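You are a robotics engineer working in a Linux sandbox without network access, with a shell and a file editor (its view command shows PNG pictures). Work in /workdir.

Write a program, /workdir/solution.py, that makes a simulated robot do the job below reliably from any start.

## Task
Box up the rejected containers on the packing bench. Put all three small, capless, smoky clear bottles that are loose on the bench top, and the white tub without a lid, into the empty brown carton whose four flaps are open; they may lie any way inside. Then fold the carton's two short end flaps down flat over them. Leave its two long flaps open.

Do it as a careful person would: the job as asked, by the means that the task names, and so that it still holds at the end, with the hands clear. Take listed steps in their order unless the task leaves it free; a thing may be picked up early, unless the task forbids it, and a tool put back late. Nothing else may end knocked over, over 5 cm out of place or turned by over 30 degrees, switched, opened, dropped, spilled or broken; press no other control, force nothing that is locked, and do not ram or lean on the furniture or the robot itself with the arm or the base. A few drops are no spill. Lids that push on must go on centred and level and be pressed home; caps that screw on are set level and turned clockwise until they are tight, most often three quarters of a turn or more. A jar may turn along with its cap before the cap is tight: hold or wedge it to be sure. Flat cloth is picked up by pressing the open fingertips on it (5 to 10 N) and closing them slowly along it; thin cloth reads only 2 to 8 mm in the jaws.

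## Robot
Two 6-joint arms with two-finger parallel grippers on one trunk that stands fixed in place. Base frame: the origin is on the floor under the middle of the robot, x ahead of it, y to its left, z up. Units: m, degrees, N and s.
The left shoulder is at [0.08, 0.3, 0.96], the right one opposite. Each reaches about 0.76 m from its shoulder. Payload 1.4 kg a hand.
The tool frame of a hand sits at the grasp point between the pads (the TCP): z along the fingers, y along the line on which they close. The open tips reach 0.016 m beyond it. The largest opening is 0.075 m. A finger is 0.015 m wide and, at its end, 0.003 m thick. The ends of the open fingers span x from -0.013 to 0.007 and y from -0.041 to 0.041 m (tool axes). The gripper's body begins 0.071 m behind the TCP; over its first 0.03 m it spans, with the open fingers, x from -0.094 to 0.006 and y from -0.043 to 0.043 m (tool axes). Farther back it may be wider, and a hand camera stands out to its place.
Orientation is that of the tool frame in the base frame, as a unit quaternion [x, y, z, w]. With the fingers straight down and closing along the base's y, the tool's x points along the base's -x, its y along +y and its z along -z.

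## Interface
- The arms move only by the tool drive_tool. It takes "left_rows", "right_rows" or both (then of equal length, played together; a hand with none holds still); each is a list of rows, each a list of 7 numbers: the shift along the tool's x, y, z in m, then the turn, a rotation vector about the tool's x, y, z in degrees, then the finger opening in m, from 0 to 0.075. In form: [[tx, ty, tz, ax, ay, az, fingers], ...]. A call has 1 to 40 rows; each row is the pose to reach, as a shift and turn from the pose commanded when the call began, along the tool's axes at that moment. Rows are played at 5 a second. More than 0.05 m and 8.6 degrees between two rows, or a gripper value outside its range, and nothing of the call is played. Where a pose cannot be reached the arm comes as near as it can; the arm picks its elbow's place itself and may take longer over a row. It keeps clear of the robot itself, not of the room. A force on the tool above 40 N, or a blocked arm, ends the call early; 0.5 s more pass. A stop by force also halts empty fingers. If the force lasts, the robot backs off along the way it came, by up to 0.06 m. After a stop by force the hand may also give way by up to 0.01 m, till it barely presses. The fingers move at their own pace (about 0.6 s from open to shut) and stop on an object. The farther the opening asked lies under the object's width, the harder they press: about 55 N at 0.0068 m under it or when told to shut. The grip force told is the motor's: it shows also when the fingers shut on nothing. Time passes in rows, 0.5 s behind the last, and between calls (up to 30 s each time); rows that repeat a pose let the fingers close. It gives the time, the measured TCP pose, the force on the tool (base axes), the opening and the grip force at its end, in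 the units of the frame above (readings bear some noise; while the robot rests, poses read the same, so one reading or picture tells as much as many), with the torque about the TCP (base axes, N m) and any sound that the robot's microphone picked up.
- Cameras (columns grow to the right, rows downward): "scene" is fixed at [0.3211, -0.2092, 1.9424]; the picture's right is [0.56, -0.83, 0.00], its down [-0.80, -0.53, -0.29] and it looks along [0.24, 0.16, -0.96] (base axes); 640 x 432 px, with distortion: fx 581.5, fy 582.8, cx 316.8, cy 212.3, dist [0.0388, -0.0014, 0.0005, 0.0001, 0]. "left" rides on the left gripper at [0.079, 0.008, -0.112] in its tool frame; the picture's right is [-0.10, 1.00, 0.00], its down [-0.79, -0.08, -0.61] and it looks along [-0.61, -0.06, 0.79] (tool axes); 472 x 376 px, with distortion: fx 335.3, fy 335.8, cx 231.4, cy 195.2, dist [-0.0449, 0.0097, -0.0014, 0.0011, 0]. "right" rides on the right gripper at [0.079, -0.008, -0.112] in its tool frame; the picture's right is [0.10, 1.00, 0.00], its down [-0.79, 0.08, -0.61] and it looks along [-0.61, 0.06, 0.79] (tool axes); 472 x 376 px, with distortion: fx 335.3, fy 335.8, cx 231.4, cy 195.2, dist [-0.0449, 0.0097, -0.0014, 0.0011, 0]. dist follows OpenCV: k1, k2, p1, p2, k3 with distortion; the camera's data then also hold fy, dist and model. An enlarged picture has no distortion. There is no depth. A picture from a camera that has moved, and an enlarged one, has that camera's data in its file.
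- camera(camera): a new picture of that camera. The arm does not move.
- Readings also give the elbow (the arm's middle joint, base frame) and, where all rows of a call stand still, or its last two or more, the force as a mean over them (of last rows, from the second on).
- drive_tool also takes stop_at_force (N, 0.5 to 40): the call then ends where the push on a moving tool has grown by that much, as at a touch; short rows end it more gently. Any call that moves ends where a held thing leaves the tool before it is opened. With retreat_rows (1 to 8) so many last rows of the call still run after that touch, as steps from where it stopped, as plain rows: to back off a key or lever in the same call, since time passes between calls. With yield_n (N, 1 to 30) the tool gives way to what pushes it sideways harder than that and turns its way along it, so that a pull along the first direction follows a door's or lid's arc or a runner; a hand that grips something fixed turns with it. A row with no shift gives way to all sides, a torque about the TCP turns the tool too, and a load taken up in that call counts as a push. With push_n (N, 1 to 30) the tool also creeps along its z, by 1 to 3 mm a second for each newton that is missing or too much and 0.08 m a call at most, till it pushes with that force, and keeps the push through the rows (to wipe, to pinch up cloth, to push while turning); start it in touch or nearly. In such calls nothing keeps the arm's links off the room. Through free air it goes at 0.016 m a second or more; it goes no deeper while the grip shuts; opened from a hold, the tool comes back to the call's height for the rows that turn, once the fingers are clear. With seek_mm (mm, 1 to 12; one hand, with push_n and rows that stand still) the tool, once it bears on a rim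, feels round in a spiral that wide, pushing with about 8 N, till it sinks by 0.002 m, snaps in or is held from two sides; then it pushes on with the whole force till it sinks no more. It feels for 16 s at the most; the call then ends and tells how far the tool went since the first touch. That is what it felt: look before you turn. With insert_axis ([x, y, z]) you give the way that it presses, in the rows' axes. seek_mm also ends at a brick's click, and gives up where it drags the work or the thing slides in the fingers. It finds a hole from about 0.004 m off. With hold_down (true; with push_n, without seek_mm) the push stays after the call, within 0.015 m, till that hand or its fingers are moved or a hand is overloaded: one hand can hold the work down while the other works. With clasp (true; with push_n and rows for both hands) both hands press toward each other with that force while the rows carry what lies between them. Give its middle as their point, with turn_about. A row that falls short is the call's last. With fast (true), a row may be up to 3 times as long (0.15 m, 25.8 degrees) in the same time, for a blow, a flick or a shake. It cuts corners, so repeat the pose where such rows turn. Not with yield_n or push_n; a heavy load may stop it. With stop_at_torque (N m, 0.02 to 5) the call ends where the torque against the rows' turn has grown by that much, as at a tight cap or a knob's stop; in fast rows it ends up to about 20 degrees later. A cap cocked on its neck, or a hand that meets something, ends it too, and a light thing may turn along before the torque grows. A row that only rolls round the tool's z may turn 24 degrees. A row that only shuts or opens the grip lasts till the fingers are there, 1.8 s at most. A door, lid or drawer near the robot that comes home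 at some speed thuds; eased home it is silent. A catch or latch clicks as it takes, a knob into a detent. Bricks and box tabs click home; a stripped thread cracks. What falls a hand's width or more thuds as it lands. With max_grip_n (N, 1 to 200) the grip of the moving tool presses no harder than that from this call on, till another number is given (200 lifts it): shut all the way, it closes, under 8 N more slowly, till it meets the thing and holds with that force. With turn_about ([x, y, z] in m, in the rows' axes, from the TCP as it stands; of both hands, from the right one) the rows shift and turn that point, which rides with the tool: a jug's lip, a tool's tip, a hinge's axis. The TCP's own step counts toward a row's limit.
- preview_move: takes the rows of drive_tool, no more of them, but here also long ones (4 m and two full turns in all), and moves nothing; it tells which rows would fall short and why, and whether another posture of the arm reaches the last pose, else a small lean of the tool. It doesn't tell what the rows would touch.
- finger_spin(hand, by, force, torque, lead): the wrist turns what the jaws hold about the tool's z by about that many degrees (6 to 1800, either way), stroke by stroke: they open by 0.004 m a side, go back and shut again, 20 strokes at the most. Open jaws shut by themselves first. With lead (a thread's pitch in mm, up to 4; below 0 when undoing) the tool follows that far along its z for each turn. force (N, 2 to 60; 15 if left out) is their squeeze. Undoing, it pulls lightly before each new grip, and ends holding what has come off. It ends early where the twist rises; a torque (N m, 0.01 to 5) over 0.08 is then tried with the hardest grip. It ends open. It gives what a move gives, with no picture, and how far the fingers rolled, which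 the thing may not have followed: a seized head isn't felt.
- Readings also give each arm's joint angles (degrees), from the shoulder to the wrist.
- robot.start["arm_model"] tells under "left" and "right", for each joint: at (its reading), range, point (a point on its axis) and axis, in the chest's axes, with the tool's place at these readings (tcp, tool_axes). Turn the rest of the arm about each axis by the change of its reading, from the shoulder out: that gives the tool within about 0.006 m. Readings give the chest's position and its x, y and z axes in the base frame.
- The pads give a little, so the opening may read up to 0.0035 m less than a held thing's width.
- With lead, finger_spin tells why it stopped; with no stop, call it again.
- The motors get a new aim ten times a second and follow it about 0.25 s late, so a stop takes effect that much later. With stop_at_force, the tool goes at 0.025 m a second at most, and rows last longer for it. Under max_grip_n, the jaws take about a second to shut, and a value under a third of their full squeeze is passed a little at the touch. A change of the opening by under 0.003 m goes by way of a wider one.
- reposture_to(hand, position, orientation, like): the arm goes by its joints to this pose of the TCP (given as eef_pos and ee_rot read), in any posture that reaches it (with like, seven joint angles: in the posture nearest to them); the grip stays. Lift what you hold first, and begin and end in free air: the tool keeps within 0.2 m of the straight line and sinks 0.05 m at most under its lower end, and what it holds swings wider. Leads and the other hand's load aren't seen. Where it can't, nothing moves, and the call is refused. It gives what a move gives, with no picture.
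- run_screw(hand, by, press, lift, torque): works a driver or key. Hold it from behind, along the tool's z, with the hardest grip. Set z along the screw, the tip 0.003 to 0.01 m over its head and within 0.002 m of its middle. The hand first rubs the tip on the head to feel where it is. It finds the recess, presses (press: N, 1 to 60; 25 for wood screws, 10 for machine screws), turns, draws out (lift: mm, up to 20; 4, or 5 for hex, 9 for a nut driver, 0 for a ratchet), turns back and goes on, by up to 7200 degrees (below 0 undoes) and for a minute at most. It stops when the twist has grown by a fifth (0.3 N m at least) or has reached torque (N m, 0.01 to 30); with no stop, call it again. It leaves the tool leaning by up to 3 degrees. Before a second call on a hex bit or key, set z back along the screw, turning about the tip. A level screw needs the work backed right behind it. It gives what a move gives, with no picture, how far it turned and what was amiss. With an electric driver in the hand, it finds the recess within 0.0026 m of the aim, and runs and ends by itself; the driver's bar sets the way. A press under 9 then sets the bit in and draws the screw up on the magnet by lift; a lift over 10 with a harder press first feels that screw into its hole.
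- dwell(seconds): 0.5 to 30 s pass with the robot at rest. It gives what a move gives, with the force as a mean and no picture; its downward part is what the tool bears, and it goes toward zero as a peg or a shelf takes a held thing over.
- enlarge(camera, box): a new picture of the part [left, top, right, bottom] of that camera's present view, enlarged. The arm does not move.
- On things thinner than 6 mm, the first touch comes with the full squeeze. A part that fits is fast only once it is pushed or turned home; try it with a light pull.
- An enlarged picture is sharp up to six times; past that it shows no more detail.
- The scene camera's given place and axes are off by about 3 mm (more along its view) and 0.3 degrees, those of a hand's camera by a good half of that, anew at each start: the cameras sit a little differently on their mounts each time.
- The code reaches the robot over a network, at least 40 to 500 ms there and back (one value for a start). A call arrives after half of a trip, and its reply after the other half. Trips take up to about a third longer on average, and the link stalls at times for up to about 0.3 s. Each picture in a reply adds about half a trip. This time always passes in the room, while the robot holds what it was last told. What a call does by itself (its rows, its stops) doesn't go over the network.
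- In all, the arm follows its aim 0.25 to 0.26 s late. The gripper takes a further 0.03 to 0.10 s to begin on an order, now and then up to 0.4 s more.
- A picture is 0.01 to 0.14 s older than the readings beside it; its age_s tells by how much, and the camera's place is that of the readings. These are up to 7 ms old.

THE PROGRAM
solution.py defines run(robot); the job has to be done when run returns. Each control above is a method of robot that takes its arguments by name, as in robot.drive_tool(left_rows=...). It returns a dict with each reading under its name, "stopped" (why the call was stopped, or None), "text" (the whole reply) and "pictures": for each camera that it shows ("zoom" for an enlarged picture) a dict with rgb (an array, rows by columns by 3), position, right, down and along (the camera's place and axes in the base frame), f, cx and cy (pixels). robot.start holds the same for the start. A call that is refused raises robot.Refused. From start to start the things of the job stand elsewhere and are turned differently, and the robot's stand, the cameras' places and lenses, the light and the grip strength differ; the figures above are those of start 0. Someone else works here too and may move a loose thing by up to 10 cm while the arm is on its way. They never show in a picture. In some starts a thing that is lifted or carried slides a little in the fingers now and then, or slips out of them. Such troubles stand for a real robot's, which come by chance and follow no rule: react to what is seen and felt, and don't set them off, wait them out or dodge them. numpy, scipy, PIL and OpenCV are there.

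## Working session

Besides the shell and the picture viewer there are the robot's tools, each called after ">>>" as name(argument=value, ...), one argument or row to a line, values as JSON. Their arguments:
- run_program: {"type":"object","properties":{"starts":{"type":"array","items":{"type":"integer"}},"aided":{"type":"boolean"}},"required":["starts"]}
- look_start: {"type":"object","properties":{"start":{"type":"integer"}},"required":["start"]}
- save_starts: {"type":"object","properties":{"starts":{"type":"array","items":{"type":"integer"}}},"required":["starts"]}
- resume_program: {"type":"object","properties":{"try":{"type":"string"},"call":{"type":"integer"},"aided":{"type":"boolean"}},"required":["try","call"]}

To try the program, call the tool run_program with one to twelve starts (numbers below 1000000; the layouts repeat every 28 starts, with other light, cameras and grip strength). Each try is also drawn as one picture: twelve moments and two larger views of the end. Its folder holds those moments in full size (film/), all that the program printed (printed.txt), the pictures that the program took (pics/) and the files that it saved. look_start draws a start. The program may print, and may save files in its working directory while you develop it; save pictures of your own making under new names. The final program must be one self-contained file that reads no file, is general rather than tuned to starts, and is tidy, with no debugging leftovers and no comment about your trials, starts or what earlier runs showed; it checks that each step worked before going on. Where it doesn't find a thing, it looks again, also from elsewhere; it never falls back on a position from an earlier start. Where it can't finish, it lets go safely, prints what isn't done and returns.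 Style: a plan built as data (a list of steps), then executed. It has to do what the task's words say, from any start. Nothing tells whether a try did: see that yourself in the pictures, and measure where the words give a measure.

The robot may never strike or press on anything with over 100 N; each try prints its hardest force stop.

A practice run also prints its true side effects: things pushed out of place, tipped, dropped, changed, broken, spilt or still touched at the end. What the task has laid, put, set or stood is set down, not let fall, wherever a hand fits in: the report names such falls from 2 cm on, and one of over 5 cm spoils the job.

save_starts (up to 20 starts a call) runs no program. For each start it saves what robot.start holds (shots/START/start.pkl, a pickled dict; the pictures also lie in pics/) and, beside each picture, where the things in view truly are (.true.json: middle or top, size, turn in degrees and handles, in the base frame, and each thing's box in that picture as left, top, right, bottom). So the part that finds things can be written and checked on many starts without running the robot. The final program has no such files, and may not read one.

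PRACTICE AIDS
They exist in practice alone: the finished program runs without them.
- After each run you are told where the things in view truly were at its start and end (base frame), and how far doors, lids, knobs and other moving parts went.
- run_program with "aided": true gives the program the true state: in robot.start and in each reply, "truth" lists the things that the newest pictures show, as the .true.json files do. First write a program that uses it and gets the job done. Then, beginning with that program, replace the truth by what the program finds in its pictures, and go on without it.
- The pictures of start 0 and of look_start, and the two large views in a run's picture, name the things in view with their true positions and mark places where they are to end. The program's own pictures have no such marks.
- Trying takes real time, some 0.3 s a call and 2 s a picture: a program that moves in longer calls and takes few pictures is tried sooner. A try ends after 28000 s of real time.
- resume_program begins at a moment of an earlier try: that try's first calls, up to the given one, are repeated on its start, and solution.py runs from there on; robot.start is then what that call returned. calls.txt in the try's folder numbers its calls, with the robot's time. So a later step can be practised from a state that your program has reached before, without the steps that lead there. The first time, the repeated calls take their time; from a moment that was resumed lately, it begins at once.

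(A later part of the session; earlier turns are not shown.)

```bash
cd /workdir && ls src dev && wc -l src/*.py && md5sum solution.py dev/solution_v2.py && cat src/f_job.py
```

```text
dev:
a.txt
b.txt
build.sh
c1.py
c2.py
c3.py
c4.py
c5.py
c6.py
c7.py
c8.py
c9.py
carries.pkl
common.py
core.py
dbg.py
e1.py
e2.py
e3.py
ed.py
errs.pkl
f1.py
f2.py
g1.py
g2.py
h1.py
h2.py
inj_slip.py
inj_tilt.py
inj_tub.py
inj_under.py
inj_watch.py
kin.py
l1.py
lag.pkl
land.py
layouts.py
lib0.py
look.py
m0.png
m1.png
m2.png
m3.png
m4.png
mont.py
n.sh
o0.txt
o1.txt
obs.pkl
p1.py
p2.py
p3.py
p4.py
p5.py
s1.py
s10.py
s11.py
s12.py
s13.py
s14.py
s15.py
s16.py
s17.py
s18.py
s19.pkl
s19.py
s2.py
s20.py
s3.py
s4.py
s5.py
s6.py
s7.py
s9.py
show.py
solution_v1.py
solution_v2.py
src_008
src_old
t1.py
t10.py
t11.py
t12.py
t13.py
t14.py
t15.py
t2.py
t3.py
t4.py
t5.py
t6.py
t7.py
t8.py
t9.py
tab.py
tab2.py
v.png
v1.py
v2.py
v3.py
v4.py
vis0.py
world.py

src:
a_arm.py
b_things.py
c_vision.py
d_plan.py
e_robot.py
f_job.py
z_dbg.py
  153 src/a_arm.py
  133 src/b_things.py
  318 src/c_vision.py
  211 src/d_plan.py
  174 src/e_robot.py
  290 src/f_job.py
  106 src/z_dbg.py
 1385 total
b6a9bd688f152a89d0200337fb4156df  solution.py
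b6a9bd688f152a89d0200337fb4156df  dev/solution_v2.py


# ---------------------------------------------------------------- the job

TOTAL = sum(shape.count for shape in SHAPES.values())
LEAST_WIDTH, FLAT_ENOUGH = 0.02, 7
# Places for the left hand's camera, in the carton's axes; those for the right hand are their mirror images.
SIGHTING_PLACES = [(-0.38, 0.10, 1.12), (-0.25, 0.20, 1.18), (-0.33, 0.30, 1.02), (-0.18, 0.40, 1.10),
                   (-0.08, 0.42, 1.02)]
# Such places for a search, each with the point to look at.
LOOKOUTS = [((-0.20, 0.42, 1.08), (0.0, 0.22, 0.86)), ((-0.30, 0.35, 1.12), (0.0, 0.48, 0.86)),
            ((-0.15, 0.14, 1.24), (0.0, -0.02, 0.86))]


class Job:
    """What is known of the bench, and the steps of the job. A step raises Setback unless it has worked."""

    def __init__(self, robot):
        self.rig = Rig(robot)
        self.hands = list(self.rig.hands.values())
        self.carton, self.loose, self.packed, self.tried, self.taken_from = None, [], [], [], None

    def obstacles(self, without=None):
        solids = [item.solid() for item in self.loose if item is not without]
        solids += [item.solid(-GRAZE) for item in self.packed]
        return solids + (self.carton.solids() if self.carton else [])

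    def path_to(self, hand, q):
        return plan_path(hand.arm, hand.q, q, hand.body(), self.obstacles() + [BENCH, EQUIPMENT], hand.load)

    def travel(self, hand, p, rot):
        self.rig.follow({hand: self.path_to(hand, hand.arm.joints(p, rot))})

    def rise(self, hand, most):
        """Lift the hand straight up, as far as there is room."""
        p, rot = hand.pose()
        points = p + np.linspace(0, most, 8)[:, None] * UP
        gaps = hand.arm.gaps(points, rot, hand.body(), self.obstacles() + [BENCH])
        free = np.cumprod(gaps[1:] > min(gaps[0] - 0.003, 0.008)).sum()
        if free:
            self.rig.slide(hand, rot, points[free])
            self.rig.trim(hand, points[free, 2])

    def park(self):
        """Take the hands back from the bench, out of the scene camera's way."""
        goals = {hand: hand.nominal.joints(np.array([0.27, 0.4 * hand.arm.sign, 1.0]), tool_axes(0, 25))
                 for hand in self.hands}
        paths = {hand: self.path_to(hand, q) for hand, q in goals.items() if np.abs(hand.q - q).max() > 0.05}
        if paths:
            self.rig.follow(paths)

    def look_from(self, hand, eye, target):
        mirror, hand.opening = np.array([1, hand.arm.sign, 1]), 0.0
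        eye, target = self.carton.world([eye * mirror, target * mirror])
        self.travel(hand, *viewpoint(hand.arm, eye, target, self.obstacles()))
        return self.rig.hand_view(hand, self.carton)

    def follow_carton(self):
        """Check where the carton stands; returns the view of it and whether it has moved."""
        for guess in (self.carton, None):
            guess = guess or spot_carton(self.rig.scene_view(bench_part(-0.5, 0.5), None))
            view = self.rig.scene_view(guess.corners(), guess)
            carton, support = refine_carton(view, guess)
            if support > 0.5:
                moved = not self.carton or np.abs(carton.corners() - self.carton.corners()).max() > 0.007
                if moved:
                    self.packed = [item.moved(carton.origin - self.carton.origin) for item in self.packed]
                    self.carton = carton
                return view, moved
        raise Setback("the open carton is not in sight")

    def find_carton(self):
        for hand in self.hands:
            self.rig.anchor(hand)
        self.park()
        self.follow_carton()

    def calibrate(self, hand):
        """Find the errors of an arm and its camera from views of the carton."""
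        hand.correct(0 * ERROR_SPREAD)
        views, postures = zip(*[(self.look_from(hand, eye, (0, 0, 0.92)), hand.q) for eye in SIGHTING_PLACES])

        def model(params):
            corners = Carton(self.carton.state + np.r_[0, 0, 0, params[:4]]).corners()
            cameras = [hand.camera(q, params[4:]) for q in postures]
            return [(corners - position) @ axes for position, axes in cameras]

        self.park()
        if self.follow_carton()[1]:
            raise Setback("the carton was moved while the hand looked at it")
        params, support = fit_carton(views, model, np.r_[[1.5] * 4, ERROR_SPREAD], (25, 16, 10, 6, 4, 2.5, 1.5, 1.2))
        if support.mean() < 0.4:
            raise Setback(f"the {hand.side} camera does not show the carton as expected")
        hand.correct(params[4:])
        self.carton = Carton(self.carton.state + np.r_[0, 0, 0, params[:4]])

    def file(self, found):
        """Sort what was found into loose and packed, and keep such known things as are out of sight now."""
        def merge(known, seen):
            known.sort(key=lambda item: -min([np.linalg.norm(item.centre - o.centre) for o in seen], default=1))
            for item in known:
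                if missing(found)[item.kind] and missing(seen)[item.kind] > missing(known)[item.kind]:
                    seen.append(item)
                    found.append(item)
            return seen

        outside = [item for item in found if not self.carton.holds(item.centre)]
        self.packed = merge(self.packed, [item for item in found if item not in outside])
        self.loose = merge(self.loose, outside)

    def failed_grasps(self, item):
        """The grasps that have been tried on a container which is still in the same place."""
        return [grasp for grasp in self.tried if np.linalg.norm(grasp.item.centre - item.centre) < 0.008]

    def trusted(self):
        """The containers that were found, but for those which the hands have twice failed to take."""
        return [item for item in self.loose if len(self.failed_grasps(item)) < 2] + self.packed

    def survey(self):
        """Find the containers with the scene camera, and look for missing or doubtful ones with the hands' cameras."""
        self.park()
        views, y = [self.follow_carton()[0]], self.carton.origin[1]
        views += [self.rig.scene_view(bench_part(y + 0.14 * sign, 0.6 * sign), self.carton) for sign in (1, -1)]
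        first_view = self.rig.classified("scene", self.rig.overview, self.carton)
        self.file(find_items(views, first_view, self.carton, []))
        for eye, target in LOOKOUTS:
            for hand in self.hands:
                if missing(self.trusted()):
                    view = self.look_from(hand, eye, target)
                    self.park()
                    self.file(find_items([view], first_view, self.carton, self.trusted()))

    def grasps(self):
        """The best grasp for each loose container within reach, the easiest first."""
        grasps = []
        for item in self.loose:
            solids = self.obstacles(item) + [slab(max(EQUIPMENT_X, item.centre[0] + 0.06), EQUIPMENT_TOP)]
            arms = [hand.arm for hand in self.hands if self.carton.local(item.centre)[1] * hand.arm.sign > -HALF_LENGTH]
            options = [best_grasp(arm, item, solids, self.failed_grasps(item)) for arm in arms]
            grasps.append(max(options, key=lambda grasp: grasp.score))
        grasps = sorted((grasp for grasp in grasps if grasp.score > comfort(-0.5)), key=lambda grasp: -grasp.score)
        if not grasps or grasps[0].score < comfort(-0.015):
            raise Setback("no further container is in sight and within reach")
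        return grasps

    def pick(self, hand, grasp):
        """Approach in stages, aiming anew at each, then grip and lift."""
        item, offset, ahead = grasp.item, grasp.p - grasp.item.centre, grasp.rot[:, 2]
        # A poor view will do for a thing that a second survey has found in the same place.
        least_likeness = SIGHTED_LIKENESS[item.kind] * (0.5 if self.failed_grasps(item) else 1)
        self.tried.append(grasp)
        hand.opening = grasp.opening
        self.travel(hand, grasp.p - APPROACH * ahead, grasp.rot)
        for stage in ((APPROACH, APPROACH / 2), (APPROACH / 2, 0)):
            item = sight(self.rig.hand_view(hand, self.carton), item, self.carton, least_likeness)
            self.rig.slide(hand, grasp.rot, *[item.centre + offset - back * ahead for back in stage])
        self.rig.trim(hand, (item.centre + offset)[2])
        p, rot = hand.pose()
        self.rig.set_fingers(hand, 0.0)
        self.loose.remove(grasp.item)
        self.taken_from, hand.load = (p, rot), item.held(p, rot)
        hand.load.centre[1] = 0
        self.check_grip(hand)
        self.rig.slide(hand, grasp.rot, p + LIFT * UP)
        self.check_grip(hand)

    def check_grip(self, hand):
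        if hand.width <= LEAST_WIDTH:
            kind, hand.load = hand.load.kind, None
            raise Setback(f"the {kind} is not in the {hand.side} hand")

    def release(self, hand):
        """Open the fingers, and return the thing that they held."""
        item, hand.load = hand.load.moved(*hand.pose()), None
        self.rig.set_fingers(hand, min(hand.width + RELEASE_GAP, WIDE_OPEN))
        return item

    def place(self, hand, waiting):
        """Carry the load towards the carton, check that it still stands there, and set the load down in it."""
        def way_in():
            loads = [(hand.arm, hand.load)] + [(grasp.arm, grasp.item.held(grasp.p, grasp.rot)) for grasp in waiting]
            p, rot = best_place([Placings(arm, load, self.carton, self.packed) for arm, load in loads])
            return p, rot, self.path_to(hand, hand.arm.joints(p + LIFT * UP, rot))

        p, rot, path = way_in()
        top = np.argmax(hand.arm.pose(path)[0][:, 2])
        self.rig.follow({hand: path[:top + 1]})
        self.check_grip(hand)
        if self.follow_carton()[1]:
            top, (p, rot, path) = 0, way_in()
        self.rig.follow({hand: path[top:]}, 1.5 * GENTLE)
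        self.rig.slide(hand, rot, p)
        self.check_grip(hand)
        self.packed.append(self.release(hand))
        self.rise(hand, LIFT)

    def pack(self, count):
        """See to it that so many containers are in the carton."""
        if not self.loose and len(self.packed) < count:
            self.survey()
        if len(self.packed) < count:
            grasp, *waiting = self.grasps()
            hand = self.rig.hands[grasp.arm.side]
            self.pick(hand, grasp)
            self.place(hand, waiting)
            self.survey()
        if len(self.packed) < count:
            raise Setback("the container is not in the carton")

    def measure_short_flaps(self):
        views = []
        for hand in self.hands:
            views.append(self.look_from(hand, SIGHTING_PLACES[1], (0, 0, 0.92)))
            self.park()
        self.carton = self.carton.with_short_flaps([flap_angle(views, self.carton, index) for index in (0, 1)])

    def fold(self):
        """Lead both short flaps round their hinges with the shut fingertips, and check that they stay down."""
        self.follow_carton()
        arcs = {hand: folding_path(hand.arm, self.carton) for hand in self.hands}
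        for hand in self.hands:
            hand.opening = 0.0
        self.rig.follow({hand: self.path_to(hand, arc[0]) for hand, arc in arcs.items()})
        self.rig.follow({hand: arc[:-8] for hand, arc in arcs.items()}, GENTLE)
        self.rig.drive({hand: arc[-8:] for hand, arc in arcs.items()}, GENTLE / 3)  # till the flaps stop the hands
        self.carton = self.carton.with_short_flaps([5, 5])
        self.rig.follow({hand: arc[:len(arc) // 2:-1] for hand, arc in arcs.items()}, GENTLE)
        self.park()
        self.measure_short_flaps()
        if self.carton.angles[:2].max() > FLAT_ENOUGH:
            raise Setback("a short flap is not flat")

    def put_back(self, hand):
        p, rot = self.taken_from
        if np.linalg.norm(hand.pose()[0] - p) > 1.5 * LIFT:
            self.rise(hand, LIFT)
            self.travel(hand, p + LIFT * UP, rot)
        self.rig.slide(hand, rot, p)
        self.release(hand)

    def withdraw(self):
        """Put back whatever a hand still holds, and take the hands away from the bench."""
        for hand in self.hands:
            if hand.load is not None and hand.width > LEAST_WIDTH:
                self.put_back(hand)
            hand.load = None
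            if hand.pose()[0][0] > 0.35:
                self.rise(hand, 0.07)
        self.park()
        self.loose = []


Step = namedtuple("Step", "name action tries")


def build_plan(job):
    plan = [Step("find the carton", job.find_carton, 2)]
    plan += [Step(f"calibrate the {hand.side} arm", partial(job.calibrate, hand), 3) for hand in job.hands]
    plan += [Step("find the containers", job.survey, 2)]
    plan += [Step(f"pack container {n} of {TOTAL}", partial(job.pack, n), 6) for n in range(1, TOTAL + 1)]
    return plan + [Step("fold the short flaps", job.fold, 3)]


def attempt(name, action, refused):
    try:
        action()
    except (Setback, refused) as setback:
        print(f"{name}: {setback}")
        return False
    return True


def carry_out(job, step, refused):
    """Try a step until it has worked. After a setback the hands let go and withdraw before anything else is done."""
    for _ in range(step.tries):
        if attempt(step.name, step.action, refused):
            return True
        if not any(attempt("withdrawing", job.withdraw, refused) for _ in range(4)):
            break
    return False


def run(robot):
    job = Job(robot)
    plan = build_plan(job)
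    for index, step in enumerate(plan):
        if not carry_out(job, step, robot.Refused):
            print("Not done:", "; ".join(step.name for step in plan[index:]))
            return
    print("The containers are in the carton and its short flaps are down.")
```

```bash
cd /workdir && diff -r src_v2 src; cat dev/build.sh; cat dev/inj_slip.py; cat dev/land.py; cat dev/n.sh
```

```text
diff -r src_v2/d_plan.py src/d_plan.py
8c8
< APPROACH, LIFT, GOOD_GAP, RELEASE_GAP = 0.07, 0.03, 0.022, 0.018
---
> APPROACH, LIFT, GOOD_GAP, RELEASE_GAP, CARRY_X = 0.07, 0.03, 0.022, 0.018, 0.64
10c10
< Grasp = namedtuple("Grasp", "score arm item p rot opening")
---
> Grasp = namedtuple("Grasp", "score arm item p rot opening draw")
18c18,29
< def relax(arm, path, hand, solids):
---
> def carrying_cost(load, p, rot):
>     """A load is best carried upright and over the middle of the bench, where it can be picked up again if it slips.
> 
>     Returns the cost of the tool poses, and its slopes as a force on the TCP and a torque about it.
>     """
>     lever, axis = rot @ load.centre, rot @ load.axis
>     stray, lean = (p + lever - CARRY_X) * [1, 0, 0], axis * [1, 1, 0] * load.upright
>     force, pull = 0.06 * stray, 0.002 * lean
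>     return (force * stray + pull * lean).sum() / 2, force, np.cross(lever, force) + np.cross(axis, pull)
> 
> 
> def relax(arm, path, hand, solids, load):
36c47
<         origins, axes = arm.chain(q[1:-1])[2:]
---
>         p, rot, origins, axes = arm.chain(q[1:-1])
38a50,53
>         if load is not None:
>             extra, force, twist = carrying_cost(load, p, rot)
>             total += extra
>             torque += twist[:, None] + np.cross(p[:, None] - origins, force[:, None])
49c64
< def plan_path(arm, start, goal, hand, solids):
---
> def plan_path(arm, start, goal, hand, solids, load):
62c77
<         path = resample(relax(arm, resample(np.vstack([start, over, goal]), 50), hand, solids), 200)
---
>         path = resample(relax(arm, resample(np.vstack([start, over, goal]), 50), hand, solids, load), 200)
95,96c110,114
<     """The roomiest way to take an upright thing by its top, or a lying one round its middle, unlike failed ways."""
<     opening = min(WIDE_OPEN, held_width(item) + 0.024)
---
>     """The roomiest way to take an upright thing by its top, or a lying one round its middle, unlike failed ways.
> 
>     A lying thing whose middle is hard to get at is taken by an end instead, to be drawn out along the bench.
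>     """
>     opening, end = min(WIDE_OPEN, held_width(item) + 0.024), item.shape.length / 2 - 0.007
100c118,119
<         p = item.centre + (item.shape.length / 2 - 0.007) * UP - short[:, None] * turn("z", heading)[:, :, 0]
---
>         p = item.centre + end * UP - short[:, None] * turn("z", heading)[:, :, 0]
>         draw = 0 * p
104,105c123,125
<         rot = tool_axes(*grid(np.arange(-90, 91, 10), np.arange(10, 61, 5), np.arange(-90, 91, 10)))
<         p = np.tile(item.centre + 0.004 * UP, (len(rot), 1))
---
>         *angles, along = grid(np.arange(-90, 91, 10), np.arange(10, 61, 5), np.arange(-90, 91, 10), [0, -end, end])
>         rot, draw = tool_axes(*angles), 1.5 * along[:, None] * item.axis
>         p = item.centre + 0.004 * UP + along[:, None] * item.axis
107c127
<         cost = 0.02 * (skew + slant) + np.maximum(skew - 0.55, 0) + np.maximum(slant - 0.45, 0)
---
>         cost = 0.02 * (skew + slant) + np.maximum(skew - 0.55, 0) + np.maximum(slant - 0.45, 0) + np.abs(along)
110c130
<     shifts = [LIFT * UP] + [-back * rot[:, :, 2] for back in (0, APPROACH / 2, APPROACH)]
---
>     shifts = [LIFT * UP, draw] + [-back * rot[:, :, 2] for back in (0, APPROACH / 2, APPROACH)]
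115c135
<     return Grasp(scores[best], arm, item, p[best], rot[best], opening)
---
>     return Grasp(scores[best], arm, item, p[best], rot[best], opening, draw[best])
diff -r src_v2/f_job.py src/f_job.py
29c29
<         return plan_path(hand.arm, hand.q, q, hand.body(), self.obstacles() + [BENCH, EQUIPMENT])
---
>         return plan_path(hand.arm, hand.q, q, hand.body(), self.obstacles() + [BENCH, EQUIPMENT], hand.load)
diff -r src_v2/z_dbg.py src/z_dbg.py
76c76
< def planned(path, arm, start, goal, hand, solids):
---
> def planned(path, arm, start, goal, hand, solids, load):
cd /workdir; if [ "$1" = dbg ]; then cat src/[a-y]_*.py src/z_dbg.py $2 > solution.py; else cat src/[a-y]_*.py > solution.py; fi; python3 -c "import ast;ast.parse(open('solution.py').read())"; cat src/[a-y]_*.py | awk 'length>120{print NR": "length}'; cat src/[a-y]_*.py | wc -l


# practice only: let containers go at a random row of the carry, to exercise the recovery
_place, _play = Job.place, Rig.play
def place(self, hand, waiting):
    rng = TRUTH.setdefault('rng', np.random.default_rng(int(abs(self.rig.overview.position[0]) * 1e6)))
    if hand.load.upright and TRUTH.get('slips', 0) < SLIPS and (hand.load.kind == 'bottle' or not TRUTH.get('tubslip')):
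        TRUTH['slips'] = TRUTH.get('slips', 0) + 1; TRUTH['slip'] = rng.uniform(0.1, 0.75)
        if hand.load.kind == 'tub': TRUTH['tubslip'] = True
    return _place(self, hand, waiting)
def play(self, commands):
    if 'slip' not in TRUTH: return _play(self, commands)
    (hand, q), = commands.items()
    k = int(TRUTH.pop('slip') * len(q)); rows = hand.rows(q[:k + 3])
    for row in rows[k:]: row[6] = 0.075
    self.note(self.robot.drive_tool(max_grip_n=GRIP_FORCE, **{hand.side + '_rows': rows})); self.anchor(hand)
    say('INJECT', hand.load.kind, 'row', k, 'of', len(q), hand.load.moved(*hand.pose()).centre * 1e3)
    self.set_fingers(hand, 0.0)
    r = self.robot.camera(camera='scene')
    raise Setback('injected slip')
Job.place, Rig.play, SLIPS = place, play, 2
def landed(self, out):
    say('LANDED', [(t['name'][-6:], (np.array(t['centre']) * 1e3).round().astype(int).tolist(), round(t['tilt'])) for t in truth_items()])
wrap(Job, 'withdraw', landed)
import sys,glob,re,numpy as np,ast
for pat in sys.argv[1:]:
  for d in sorted(glob.glob('runs/'+pat)):
    lines=open(d+'/notes.txt').read().split('\n'); out=[]; want=None; prev=[]
    for l in lines:
        if 'survey' in l and want is None: prev=[[int(a),int(b)] for a,b in re.findall(r'[bt]~?\[(-?\d+), (-?\d+)\]',l)]
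        if 'INJECT' in l: want=(l.split()[2],np.array(l.split('[')[1].strip(' ]').split(),float))
        elif 'LANDED' in l and want:
            c=[t for t in ast.literal_eval(l[l.index('['):]) if want[0][-3:] in t[0] and not (t[1][0]>850 and t[2]<5) and all(np.hypot(t[1][0]-a,t[1][1]-b)>12 for a,b in prev)]
            t=min(c,key=lambda t:np.linalg.norm(t[1][:2]-want[1][:2])) if c else None
            out.append('%s%s>%s'%(want[0][0],want[1].round().astype(int).tolist(),t and (t[1][:2] if t[1][2]>800 else 'FLOOR',t[2]))); want=None
    print(d[-3:],' '.join(out).replace(', ',','),'OK' if 'The containers are' in lines[-3] else 'FAIL')
# compact notes of runs
for r in "$@"; do for d in /workdir/runs/$r; do echo "== $(basename $d)"; grep -vE "${V:-scores|fingers|support|sight|calib|survey|SLOW}" $d/notes.txt | sed 's/  */ /g' | cut -c1-${W:-150}; done; done
```

```bash
cd /workdir && cat src/a_arm.py src/b_things.py src/d_plan.py
```

```text
"""Pack three smoky bottles and a white tub into the open carton, then fold its short flaps down.

The carton and the containers are found by matching models of them to the pictures. Each arm is calibrated by
looking at the carton, and every move is planned round the things on the bench. Lengths are in metres, joint angles
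in radians and all other angles in degrees.
"""
from collections import Counter, namedtuple
from functools import partial

import cv2
import numpy as np
from scipy.optimize import minimize
from scipy.spatial.transform import Rotation

UP = np.array([0.0, 0.0, 1.0])
SIDES = {"left": 1, "right": -1}


class Setback(Exception):
    """Something did not go as planned; the step may be tried again."""


def unit(v):
    return v / np.linalg.norm(v, axis=-1, keepdims=True)


def dot(a, b):
    return (a * b).sum(-1)


def grid(*ranges):
    """All combinations of the given values, one row for each range."""
    return np.stack(np.meshgrid(*ranges, indexing="ij"), -1).reshape(-1, len(ranges)).T


def ramp(value, zero, one):
    return np.clip((value - zero) / (one - zero), 0, 1).astype(np.float32)


def bearing(v):
    return np.degrees(np.arctan2(v[..., 1], v[..., 0]))


def turn(axis, degrees):
    """Rotation matrices about a coordinate axis."""
    a = np.radians(np.asarray(degrees, float))
    i, j = {"x": (1, 2), "y": (2, 0), "z": (0, 1)}[axis]
    m = np.broadcast_to(np.eye(3), a.shape + (3, 3)).copy()
    m[..., i, i] = m[..., j, j] = np.cos(a)
    m[..., j, i], m[..., i, j] = np.sin(a), -np.sin(a)
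    return m


def tool_axes(heading, pitch, roll=0.0):
    """The tool's axes with the fingers leaning from straight down by pitch, towards heading."""
    return turn("z", heading) @ turn("y", 180 - np.asarray(pitch, float)) @ turn("z", roll)


# ---------------------------------------------------------------- the arm

SHOULDER_OUT, UPPER_ARM, FOREARM, WRIST_LINK, TCP_AHEAD, TCP_ASIDE = 0.02, 0.264, 0.2522, 0.0739, 0.1663, 0.044
JOINT_LOW = np.radians([-120, -80, 15, -70, -84, -112])
JOINT_HIGH = np.radians([120, 110, 155, 97, 84, 112])
JOINT_LEVER = np.array([0.55, 0.55, 0.4, 0.25, 0.17, 0.12])
WIDE_OPEN = 0.075
CAMERA_PLACE = np.array([0.079, 0, -0.112])
# A finger in slices: its z, how far its back reaches along x, and its thickness.
FINGER = [(0.016, -0.008, 0.003), (0.002, -0.017, 0.006), (-0.014, -0.029, 0.010),
          (-0.030, -0.047, 0.016), (-0.047, -0.091, 0.024), (-0.066, -0.094, 0.024)]


class Arm:
    """An arm's kinematics. Its errors are the offsets of its six joint readings, then the shift of its base."""

    def __init__(self, side, errors=(0.0,) * 9):
        self.side, self.sign, self.offsets = side, SIDES[side], np.array(errors[:6])
        self.base = np.array([0.06, 0.3 * self.sign, 0.96]) + errors[6:]

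    def chain(self, q):
        """The TCP, the tool's axes, and each joint's origin and axis."""
        q = q + self.offsets
        c, s = np.cos(q[..., :1]), np.sin(q[..., :1])
        out, across = np.concatenate([c, s, 0 * c], -1), np.concatenate([-s, c, 0 * c], -1)
        lean = np.cumsum(q[..., 1:4], -1)[..., None]
        links = np.sin(lean) * out[..., None, :] + np.cos(lean) * UP
        shoulder = self.base + SHOULDER_OUT * out
        elbow = shoulder + UPPER_ARM * links[..., 0, :]
        knuckle = elbow + FOREARM * links[..., 1, :]
        wrist = knuckle + WRIST_LINK * links[..., 2, :]
        under = np.cross(across, links[..., 2, :])
        z = np.cos(q[..., 4:5]) * links[..., 2, :] + np.sin(q[..., 4:5]) * across
        x = np.cos(q[..., 5:]) * under + np.sin(q[..., 5:]) * np.cross(z, under)
        origins = np.stack([self.base + 0 * out, shoulder, elbow, knuckle, wrist, wrist], -2)
        axes = np.stack([UP + 0 * out, across, across, across, -under, z], -2)
        return wrist + TCP_AHEAD * z + TCP_ASIDE * x, np.stack([x, np.cross(z, x), z], -1), origins, axes

    def pose(self, q):
        return self.chain(q)[:2]

    def joints(self, p, rot, least_bend=0.0):
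        """The joint angles for tool poses, elbow up; an arm that cannot reach a pose points towards it."""
        x, z = rot[..., 0], rot[..., 2]
        wrist = p - TCP_AHEAD * z - TCP_ASIDE * x - self.base
        out = unit(wrist * [1, 1, 0])
        across = np.cross(UP, out)
        link = unit(z - dot(z, across)[..., None] * across)
        knuckle = wrist - WRIST_LINK * link - SHOULDER_OUT * out
        cosine = (dot(knuckle, knuckle) - UPPER_ARM ** 2 - FOREARM ** 2) / (2 * UPPER_ARM * FOREARM)
        elbow = np.arccos(np.clip(cosine, -1, np.cos(least_bend)))
        shoulder = (np.arctan2(dot(knuckle, out), knuckle[..., 2])
                    - np.arctan2(FOREARM * np.sin(elbow), UPPER_ARM + FOREARM * np.cos(elbow)))
        under = np.cross(across, link)
        return np.stack(np.broadcast_arrays(
            np.arctan2(out[..., 1], out[..., 0]), shoulder, elbow,
            np.arctan2(dot(link, out), link[..., 2]) % (2 * np.pi) - shoulder - elbow,
            np.arcsin(dot(z, across)), np.arctan2(dot(np.cross(under, x), z), dot(under, x))), -1) - self.offsets

    def hand(self, opening):
        """Fingers, gripper body and camera as spheres: rows of x, y, z and radius in the tool's axes."""
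        spheres = [(x, sign * (opening / 2 + thick - 0.002), z, 0.002) for sign in (-1, 1)
                   for z, back, thick in FINGER for x in np.linspace(0.005, back + 0.002, int(-back / 0.02) + 2)]
        spheres += [(x, y, -0.075, 0.012) for x in np.linspace(-0.004, -0.084, 5) for y in (-0.033, 0.033)]
        spheres += [(x, y, -0.075, 0.012) for x in (-0.004, -0.084) for y in (-0.011, 0.011)]
        spheres += [(-0.044, 0, z, 0.031) for z in np.linspace(-0.1, -0.17, 4)] + [(-0.08, 0, -0.098, 0.018)]
        spheres += [(x, 0.006 * self.sign, -0.121, 0.006) for x in np.linspace(0, 0.064, 5)]
        return np.array(spheres + [(0.086, 0.008 * self.sign, -0.12, 0.017)])

    def spheres(self, q, hand):
        """Centres and radii of the spheres of hand, wrist and forearm, and how many joints move each."""
        p, rot, origins, axes = self.chain(q)
        elbow, knuckle, wrist = (origins[..., k:k + 1, :] for k in (2, 3, 4))
        share = np.linspace(0, 1, 8)[:, None]
        centres = [p[..., None, :] + hand[:, :3] @ np.swapaxes(rot, -1, -2),
                   wrist + 0.052 * axes[..., 4:5, :], (wrist + knuckle) / 2, knuckle + share * (elbow - knuckle)]
        radii = np.r_[hand[:, 3], 0.038, 0.038, 0.04, np.full(7, 0.035)]
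        return np.concatenate(centres, -2), radii, np.r_[np.full(len(hand), 6), 4, 4, np.full(8, 3)]

    def lowest(self, q, hand):
        centres, radii, _ = self.spheres(q, hand)
        return (centres[..., 2] - radii).min(-1)

    def clearance(self, q, hand, solids):
        centres, radii, _ = self.spheres(q, hand)
        return np.min([(solid.distance(centres) - radii).min(-1) for solid in solids], 0)

    def gaps(self, p, rot, hand, solids):
        """The room to spare at each tool pose, from the solids and from full stretch; -1 where it is out of reach."""
        q, gaps = self.joints(p, rot), np.full(len(p), -1.0)
        reachable = ((q >= JOINT_LOW) & (q <= JOINT_HIGH)).all(-1)
        if reachable.any():
            slack = 0.3 * (np.cos(JOINT_LOW[2]) - np.cos(q[reachable, 2]))
            gaps[reachable] = np.minimum(self.clearance(q[reachable], hand, solids), slack)
        return gaps


# ---------------------------------------------------------------- the things on the bench

BENCH_Z = 0.82
FLOOR_Z = BENCH_Z + 0.006
HALF_LENGTH, HALF_WIDTH, WALL_HEIGHT = 0.155, 0.105, 0.102
Flap = namedtuple("Flap", "facing hinge_out hinge_z half_width length")
# The left and right short flaps, then the near and far long ones.
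FLAPS = [Flap(facing, 0.1535, BENCH_Z + 0.1, 0.0995, 0.0995) for facing in (90, -90)]
FLAPS += [Flap(facing, 0.1032, BENCH_Z + 0.105, 0.1537, 0.1023) for facing in (180, 0)]
Shape = namedtuple("Shape", "count radius length mouth_radius")
SHAPES = {"bottle": Shape(3, 0.023, 0.085, 0.0165), "tub": Shape(1, 0.031, 0.097, 0.031)}


class Solid:
    """A box, or a cylinder along its own z, given by its half sizes."""

    def __init__(self, centre, axes, half, is_round=False):
        self.centre, self.axes, self.half, self.is_round = np.array(centre, float), axes, np.array(half), is_round

    def distance(self, points):
        local = (points - self.centre) @ self.axes
        a, b, c = np.moveaxis(np.abs(local) - self.half, -1, 0)
        if self.is_round:
            a, b = np.hypot(local[..., 0], local[..., 1]) - self.half[0], -1
        inside = np.minimum(np.maximum(np.maximum(a, b), c), 0)
        return np.sqrt(np.maximum(a, 0) ** 2 + np.maximum(b, 0) ** 2 + np.maximum(c, 0) ** 2) + inside

    def corners(self):
        return self.centre + (grid([-1, 1], [-1, 1], [-1, 1]).T * self.half) @ self.axes.T

    def ray_depth(self, origin, rays):
        """How far along each ray the box is met, or 10 where it is missed."""
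        start, rays = (origin - self.centre) @ self.axes, rays @ self.axes + 1e-12
        middle, span = -start / rays, self.half / np.abs(rays)
        near, far = (middle - span).max(-1), (middle + span).min(-1)
        return np.where((near < far) & (far > 0), near, 10.0)


def slab(front, top):
    """Everything beyond x = front and below z = top."""
    return Solid([front + 1, 0, top - 1], np.eye(3), (1, 2, 1))


def bench_part(right, left):
    """The corners of the space between two values of y in which loose things may stand."""
    return grid([0.46, 0.84], [right, left], [BENCH_Z, BENCH_Z + 0.1]).T


class Carton:
    """The carton's x, y and yaw, then the angles of its flaps, counted from lying shut."""

    def __init__(self, state):
        self.state = np.array(state, float)
        self.origin, self.yaw, self.angles = np.r_[self.state[:2], 0], self.state[2], self.state[3:]
        self.axes = turn("z", self.yaw)

    def local(self, points):
        return (points - self.origin) @ self.axes

    def world(self, points):
        return self.origin + np.asarray(points) @ self.axes.T

    def holds(self, point, margin=0.0):
        return bool((np.abs(self.local(point)[:2]) < np.array([HALF_WIDTH, HALF_LENGTH]) + margin).all())

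    def with_short_flaps(self, angles):
        return Carton(np.r_[self.state[:3], angles, self.angles[2:]])

    def flap(self, index, angle):
        """A flap at that angle, with its x pointing to its outer face and its z away from the hinge."""
        flap = FLAPS[index]
        wall = turn("z", self.yaw + flap.facing)
        axes = wall @ turn("y", angle - 90)
        centre = self.origin + flap.hinge_out * wall[:, 0] + flap.hinge_z * UP + flap.length / 2 * axes[:, 2]
        return Solid(centre, axes, (0.0015, flap.half_width, flap.length / 2))

    def flaps(self):
        return [self.flap(index, angle) for index, angle in enumerate(self.angles)]

    def solids(self):
        walls, middle = [], self.origin + (BENCH_Z + WALL_HEIGHT / 2) * UP
        for flap in FLAPS:
            axes = turn("z", self.yaw + flap.facing)
            half = (0.0015, flap.half_width + 0.003, WALL_HEIGHT / 2 + 0.001)
            walls.append(Solid(middle + flap.hinge_out * axes[:, 0], axes, half))
        return walls + self.flaps()

    def corners(self):
        """The corners of the body and of each flap."""
        body = Solid(self.origin + (BENCH_Z + WALL_HEIGHT / 2) * UP, self.axes,
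                     (HALF_WIDTH, HALF_LENGTH, WALL_HEIGHT / 2))
        return np.array([solid.corners() for solid in [body] + self.flaps()])


class Item:
    """A bottle or the tub; its axis points to its mouth."""

    def __init__(self, kind, centre, axis=UP, upright=True):
        self.kind, self.shape, self.upright = kind, SHAPES[kind], upright
        self.centre, self.axis = np.array(centre, float), np.array(axis, float)

    def moved(self, shift, rot=np.eye(3)):
        return Item(self.kind, shift + rot @ self.centre, rot @ self.axis, self.upright)

    def held(self, p, rot):
        """The same thing in the axes of a tool at that pose."""
        return self.moved(-p @ rot, rot.T)

    def propped(self, slope, swing):
        """The same fallen thing on the same ground, with its axis rising at that slope and swung round."""
        axes = np.array([self.axis, turn("z", bearing(self.axis) + swing) @ turn("y", -slope)[:, 0]])
        heights = self.shape.radius * np.hypot(*axes.T[:2]) + self.shape.length / 2 * np.abs(axes[:, 2])
        return Item(self.kind, self.centre + np.diff(heights) * UP, axes[1], False)

    def solid(self, margin=0.0):
        x = unit(np.cross(self.axis, [0.8, 0.1, 0.6]))
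        half = np.array([self.shape.radius, self.shape.radius, self.shape.length / 2]) + margin
        return Solid(self.centre, np.c_[x, np.cross(self.axis, x), self.axis], half, True)

    def spheres(self):
        radius, reach = self.shape.radius, self.shape.length / 2
        around = np.radians(np.arange(0, 360, 45))
        rim = np.c_[np.cos(around), np.sin(around)] * (radius - 0.005)
        local = [(0, 0, z, radius) for z in np.array([-1, 0, 1]) * (reach - radius)]
        local = np.array(local + [(x, y, z, 0.005) for x, y in rim for z in (0.005 - reach, reach - 0.005)])
        return np.c_[self.centre + local[:, :3] @ self.solid().axes.T, local[:, 3]]


def missing(items):
    """How many of each kind there are besides these."""
    return Counter({kind: shape.count for kind, shape in SHAPES.items()}) - Counter(item.kind for item in items)


# ---------------------------------------------------------------- planning

BENCH = slab(0.43, BENCH_Z)
ITEM_TOP, EQUIPMENT_X, EQUIPMENT_TOP = BENCH_Z + 0.105, 0.76, 0.935
EQUIPMENT = slab(0.88, 1.3)
APPROACH, LIFT, GOOD_GAP, RELEASE_GAP, CARRY_X = 0.07, 0.03, 0.022, 0.018, 0.64
GRAZE = 0.005  # how much less room is kept round things that are packed, since they may be nudged
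Grasp = namedtuple("Grasp", "score arm item p rot opening draw")


def resample(path, count):
    length = np.r_[0, np.cumsum(np.linalg.norm(np.diff(path, axis=0) * JOINT_LEVER, axis=1) + 1e-9)]
    return np.stack([np.interp(np.linspace(0, length[-1], count), length, joint) for joint in path.T], -1)


def carrying_cost(load, p, rot):
    """A load is best carried upright and over the middle of the bench, where it can be picked up again if it slips.

    Returns the cost of the tool poses, and its slopes as a force on the TCP and a torque about it.
    """
    lever, axis = rot @ load.centre, rot @ load.axis
    stray, lean = (p + lever - CARRY_X) * [1, 0, 0], axis * [1, 1, 0] * load.upright
    force, pull = 0.06 * stray, 0.002 * lean
    return (force * stray + pull * lean).sum() / 2, force, np.cross(lever, force) + np.cross(axis, pull)


def relax(arm, path, hand, solids, load):
    """Shorten an evenly sampled joint path while pushing it away from the solids."""
    spacing = np.linalg.norm((path[1] - path[0]) * JOINT_LEVER)

    def penalty(gap):
        return 2e-3 * np.exp(-gap / 0.006) + 0.03 * np.logaddexp(0, -gap / 0.002)

    def cost(flat):
        q = np.vstack([path[0], flat.reshape(-1, 6) / JOINT_LEVER, path[-1]])
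        step = np.diff(q * JOINT_LEVER, axis=0)
        centres, radii, joints = arm.spheres(q[1:-1], hand)
        tension = step * (dot(step, step)[:, None] / spacing ** 2) ** 2
        total, push = (tension * step).sum() / 3, np.zeros_like(centres)
        for solid in solids:
            near = np.nonzero(solid.distance(centres) - radii < 0.06)
            values = penalty(solid.distance(centres[near] + 1e-6 * np.eye(4, 3)[:, None]) - radii[near[1]])
            total += values[3].sum()
            push[near] += (values[:3] - values[3]).T / 1e-6
        p, rot, origins, axes = arm.chain(q[1:-1])
        moved = (joints > np.arange(6)[:, None]).astype(float)
        torque = moved @ np.cross(centres, push) - np.cross(origins, moved @ push)
        if load is not None:
            extra, force, twist = carrying_cost(load, p, rot)
            total += extra
            torque += twist[:, None] + np.cross(p[:, None] - origins, force[:, None])
        return 100 * total, 100 * (2 * (tension[:-1] - tension[1:]) + dot(torque, axes) / JOINT_LEVER).ravel()

    low = JOINT_LOW.copy()
    low[2] = min(path[0, 2], path[-1, 2], np.radians(25))
    bounds = list(zip(low * JOINT_LEVER, JOINT_HIGH * JOINT_LEVER)) * (len(path) - 2)
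    best = minimize(cost, (path[1:-1] * JOINT_LEVER).ravel(), jac=True, method="L-BFGS-B", bounds=bounds,
                    options={"maxiter": 150, "ftol": 1e-5})
    return np.vstack([path[0], best.x.reshape(-1, 6) / JOINT_LEVER, path[-1]])


def plan_path(arm, start, goal, hand, solids, load):
    """A joint path clear of the solids that also stays above loose things, as far as its ends allow."""
    ends = np.array([start, goal])
    end_gap = arm.clearance(ends, hand, solids).min()
    wanted = min(0.03, end_gap - 0.003)
    solids = solids + [slab(0.46, min(ITEM_TOP, arm.lowest(ends, hand).min()) - max(end_gap, 0.01))]
    best = np.linspace(start, goal, 200)
    best_gap = arm.clearance(best, hand, solids).min()
    for height in (1.05, 1.12, 0.95):
        if best_gap > wanted:
            break
        lifted = ends[:, None] - np.radians(np.arange(0, 50, 2))[:, None] * np.eye(6)[1]
        over = lifted[[0, 1], np.argmax(np.minimum(arm.lowest(lifted, hand), height), 1)]
        path = resample(relax(arm, resample(np.vstack([start, over, goal]), 50), hand, solids, load), 200)
        gap = arm.clearance(path, hand, solids).min()
        if gap > best_gap:
            best, best_gap = path, gap
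    if best_gap < min(0, end_gap) - 0.003:
        raise Setback(f"the {arm.side} arm has no clear way")
    return best


def viewpoint(arm, eye, target, solids):
    """A tool pose that has the hand's camera near eye and shows target just under the fingertips."""
    changes = np.random.default_rng(0).normal(size=(8000, 5)) * np.linspace(0, 0.15, 8000)[:, None]
    eyes, dip, roll = eye + changes[:, :3], np.clip(40 * changes[:, 3], -6, 6), 150 * changes[:, 4]
    ray = unit(target - eyes)
    rot = tool_axes(bearing(ray), np.degrees(np.arccos(-ray[:, 2])), roll) @ turn("y", 26 - dip)
    p = eyes - rot @ CAMERA_PLACE
    usable = arm.gaps(p, rot, arm.hand(0), solids + [slab(0.46, ITEM_TOP)]) > 0.045
    if not usable.any():
        raise Setback(f"the {arm.side} hand has no place to look from")
    best = np.argmin(np.where(usable, np.linalg.norm(changes, axis=1), 1))
    return p[best], rot[best]


def held_width(item):
    return 2 * (item.shape.mouth_radius if item.upright else item.shape.radius)


def comfort(gap):
    """What a clearance is worth: zero when it is ample, and falling ever faster as it runs out."""
    return np.minimum(gap - GOOD_GAP, 0) + 2 * np.minimum(gap - 0.01, 0) + 10 * np.minimum(gap - 0.003, 0)


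def best_grasp(arm, item, solids, failed):
    """The roomiest way to take an upright thing by its top, or a lying one round its middle, unlike failed ways.

    A lying thing whose middle is hard to get at is taken by an end instead, to be drawn out along the bench.
    """
    opening, end = min(WIDE_OPEN, held_width(item) + 0.024), item.shape.length / 2 - 0.007
    if item.upright:
        heading, pitch, short = grid(np.arange(-90, 91, 5), np.arange(42, 79, 4), [0, 0.005, 0.01])
        rot = tool_axes(heading, pitch)
        p = item.centre + end * UP - short[:, None] * turn("z", heading)[:, :, 0]
        draw = 0 * p
        sideways = np.abs(heading - bearing(item.centre - arm.base))
        cost = 5e-5 * sideways + 1e-4 * np.abs(pitch - 58) + 4e-4 * np.maximum(np.abs(pitch - 58) - 8, 0) + short
    else:
        *angles, along = grid(np.arange(-90, 91, 10), np.arange(10, 61, 5), np.arange(-90, 91, 10), [0, -end, end])
        rot, draw = tool_axes(*angles), 1.5 * along[:, None] * item.axis
        p = item.centre + 0.004 * UP + along[:, None] * item.axis
        skew, slant = np.abs(rot[:, :, 1] @ item.axis), np.abs(rot[:, 2, 1])
        cost = 0.02 * (skew + slant) + np.maximum(skew - 0.55, 0) + np.maximum(slant - 0.45, 0) + np.abs(along)
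    cost += sum(0.01 * ramp(np.linalg.norm(rot - grasp.rot, axis=(1, 2)), 0.5, 0) for grasp in failed)
    hand = arm.hand(opening)
    shifts = [LIFT * UP, draw] + [-back * rot[:, :, 2] for back in (0, APPROACH / 2, APPROACH)]
    gaps = np.min([arm.gaps(p + shift, rot, hand, solids) for shift in shifts], 0)
    gaps[arm.clearance(arm.joints(p, rot), hand, [BENCH]) < 0.003] = -1
    scores = comfort(gaps) - cost
    best = np.argmax(scores)
    return Grasp(scores[best], arm, item, p[best], rot[best], opening, draw[best])


class Placings:
    """Tool poses that set a load down in the carton, the best one for each of many spots, and their scores."""

    def __init__(self, arm, load, carton, packed):
        self.arm, self.load, self.carton, self.packed = arm, load, carton, packed
        self.body = np.r_[arm.hand(min(held_width(load) + RELEASE_GAP, WIDE_OPEN)), load.spheres()]
        # The tub is taller than the hinges, so it goes where the folded flaps leave a gap.
        along = np.linspace(-0.015, 0.015, 5) if load.kind == "tub" else np.linspace(-0.105, 0.105, 15)
        spots = grid(np.linspace(-0.06, 0.06, 9), along).T
        neighbours = np.argsort(np.linalg.norm(spots - spots[:, None], axis=-1))[:, [0, 0, 0, 0, 0, 1, 2, 3, 4]]
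        random = np.random.default_rng(0)
        low, high = np.array([[-100, 30, -25, 0], [0, 75, 25, 0.035]])
        options = low + (high - low) * random.random((len(spots), 24, 4))
        for spread in np.geomspace(0.15, 0.015, 10):
            scores = self.rate(np.repeat(spots, options.shape[1], 0), options.reshape(-1, 4))[0]
            best = options[np.arange(len(spots)), scores.reshape(len(spots), -1).argmax(1)]
            scatter = spread * (high - low) * random.normal(size=(*neighbours.shape, 4))
            options = np.hstack([best[:, None], np.clip(best[neighbours] + scatter, low, high)])
        self.scores, self.p, self.rot = self.rate(spots, best)

    def rate(self, spots, options):
        arm, load, spheres, (heading, pitch, roll, drop) = self.arm, self.load, self.load.spheres(), options.T
        rot = tool_axes(heading * arm.sign, pitch, roll * arm.sign)
        below = (spheres[:, 3] - rot[:, 2] @ (spheres[:, :3] - load.centre).T).max(1)
        p = self.carton.world(np.c_[spots, FLOOR_Z + below + drop]) - rot @ load.centre
        gaps = np.min([arm.gaps(p + lift * UP, rot, self.body, self.carton.solids()) for lift in (0, LIFT)], 0)
        tilt = np.degrees(np.arccos(np.clip((rot @ load.axis)[:, 2], -1, 1)))
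        cost = 0.03 * np.linalg.norm(spots, axis=1) + 0.6 * drop + np.maximum(drop - 0.012, 0)
        cost += load.upright * (1.5e-4 * tilt + 1e-3 * np.maximum(tilt - 15, 0))
        return comfort(gaps) - cost + self.comfort_beside(self.packed, p, rot).sum(0), p, rot

    def comfort_beside(self, items, p, rot):
        """How well the hand and its load clear each item at each pose; it matters less, as items may be nudged."""
        centres = p[:, None] + self.body[:, :3] @ np.swapaxes(rot, 1, 2)
        gaps = [(item.solid(-GRAZE).distance(centres) - self.body[:, 3]).min(1) for item in items]
        return 0.25 * comfort(np.reshape(gaps, (len(items), len(p))))

    def comfort_with(self, other):
        """The same for another load at each of its spots."""
        return self.comfort_beside([other.load.moved(*pose) for pose in zip(other.p, other.rot)], self.p, self.rot)


def best_place(placings):
    """The tool pose for the first load, such that all the loads find room in the carton, in any order."""
    chosen, totals = np.zeros((1, 0), int), np.zeros(1)
    for later in placings:
        totals = totals[:, None] + later.scores
        for earlier, spots in zip(placings, chosen.T):
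            totals += np.minimum(later.comfort_with(earlier), earlier.comfort_with(later).T)[spots]
        rows, spots = np.unravel_index(np.argsort(-totals, axis=None)[:3000], totals.shape)
        chosen, totals = np.c_[chosen[rows], spots], totals[rows, spots]
    first = placings[0]
    return first.p[chosen[0, 0]], first.rot[chosen[0, 0]]


def folding_path(arm, carton):
    """Joint angles that lead the shut fingertips round a short flap's hinge, from behind it to just below flat."""
    index, sign = list(SIDES).index(arm.side), arm.sign
    angles = np.linspace(max(carton.angles[index], 102) + 12, -8, 32)
    cos, sin = np.cos(np.radians(angles)), np.sin(np.radians(angles))
    u, heading, first, last = grid([-0.04, -0.02, 0, 0.02], np.arange(20, 86, 5), [60, 70, 78], [40, 47, 54, 61])
    tips = carton.world(np.c_[0 * cos, sign * (FLAPS[index].hinge_out - 0.08 * cos + 0.006 * sin),
                              FLAPS[index].hinge_z + 0.08 * sin + 0.006 * cos])
    rot = tool_axes(-sign * heading[:, None], last[:, None] + (first - last)[:, None] * np.clip(angles / 100, 0, 1))
    p = tips + u[:, None, None] * carton.axes[:, 0] - 0.016 * rot[..., 2]
    hand = arm.hand(0)
    behind_tips, gaps = hand[hand[:, 2] < -0.02], GOOD_GAP + 0.01
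    for k in (0, 6, 12, 18, 24, 29, 31):
        solids = carton.solids()[:4] + carton.flaps()[2:] + [carton.flap(index, max(angles[k], 0))]
        gaps = np.minimum(gaps, arm.gaps(p[:, k], rot[:, k], behind_tips, solids))
    best = np.argmax(gaps - 0.1 * np.abs(u))
    if gaps[best] < 0:
        raise Setback(f"the {arm.side} hand has no room to fold its flap")
    return arm.joints(p[best], rot[best])
```

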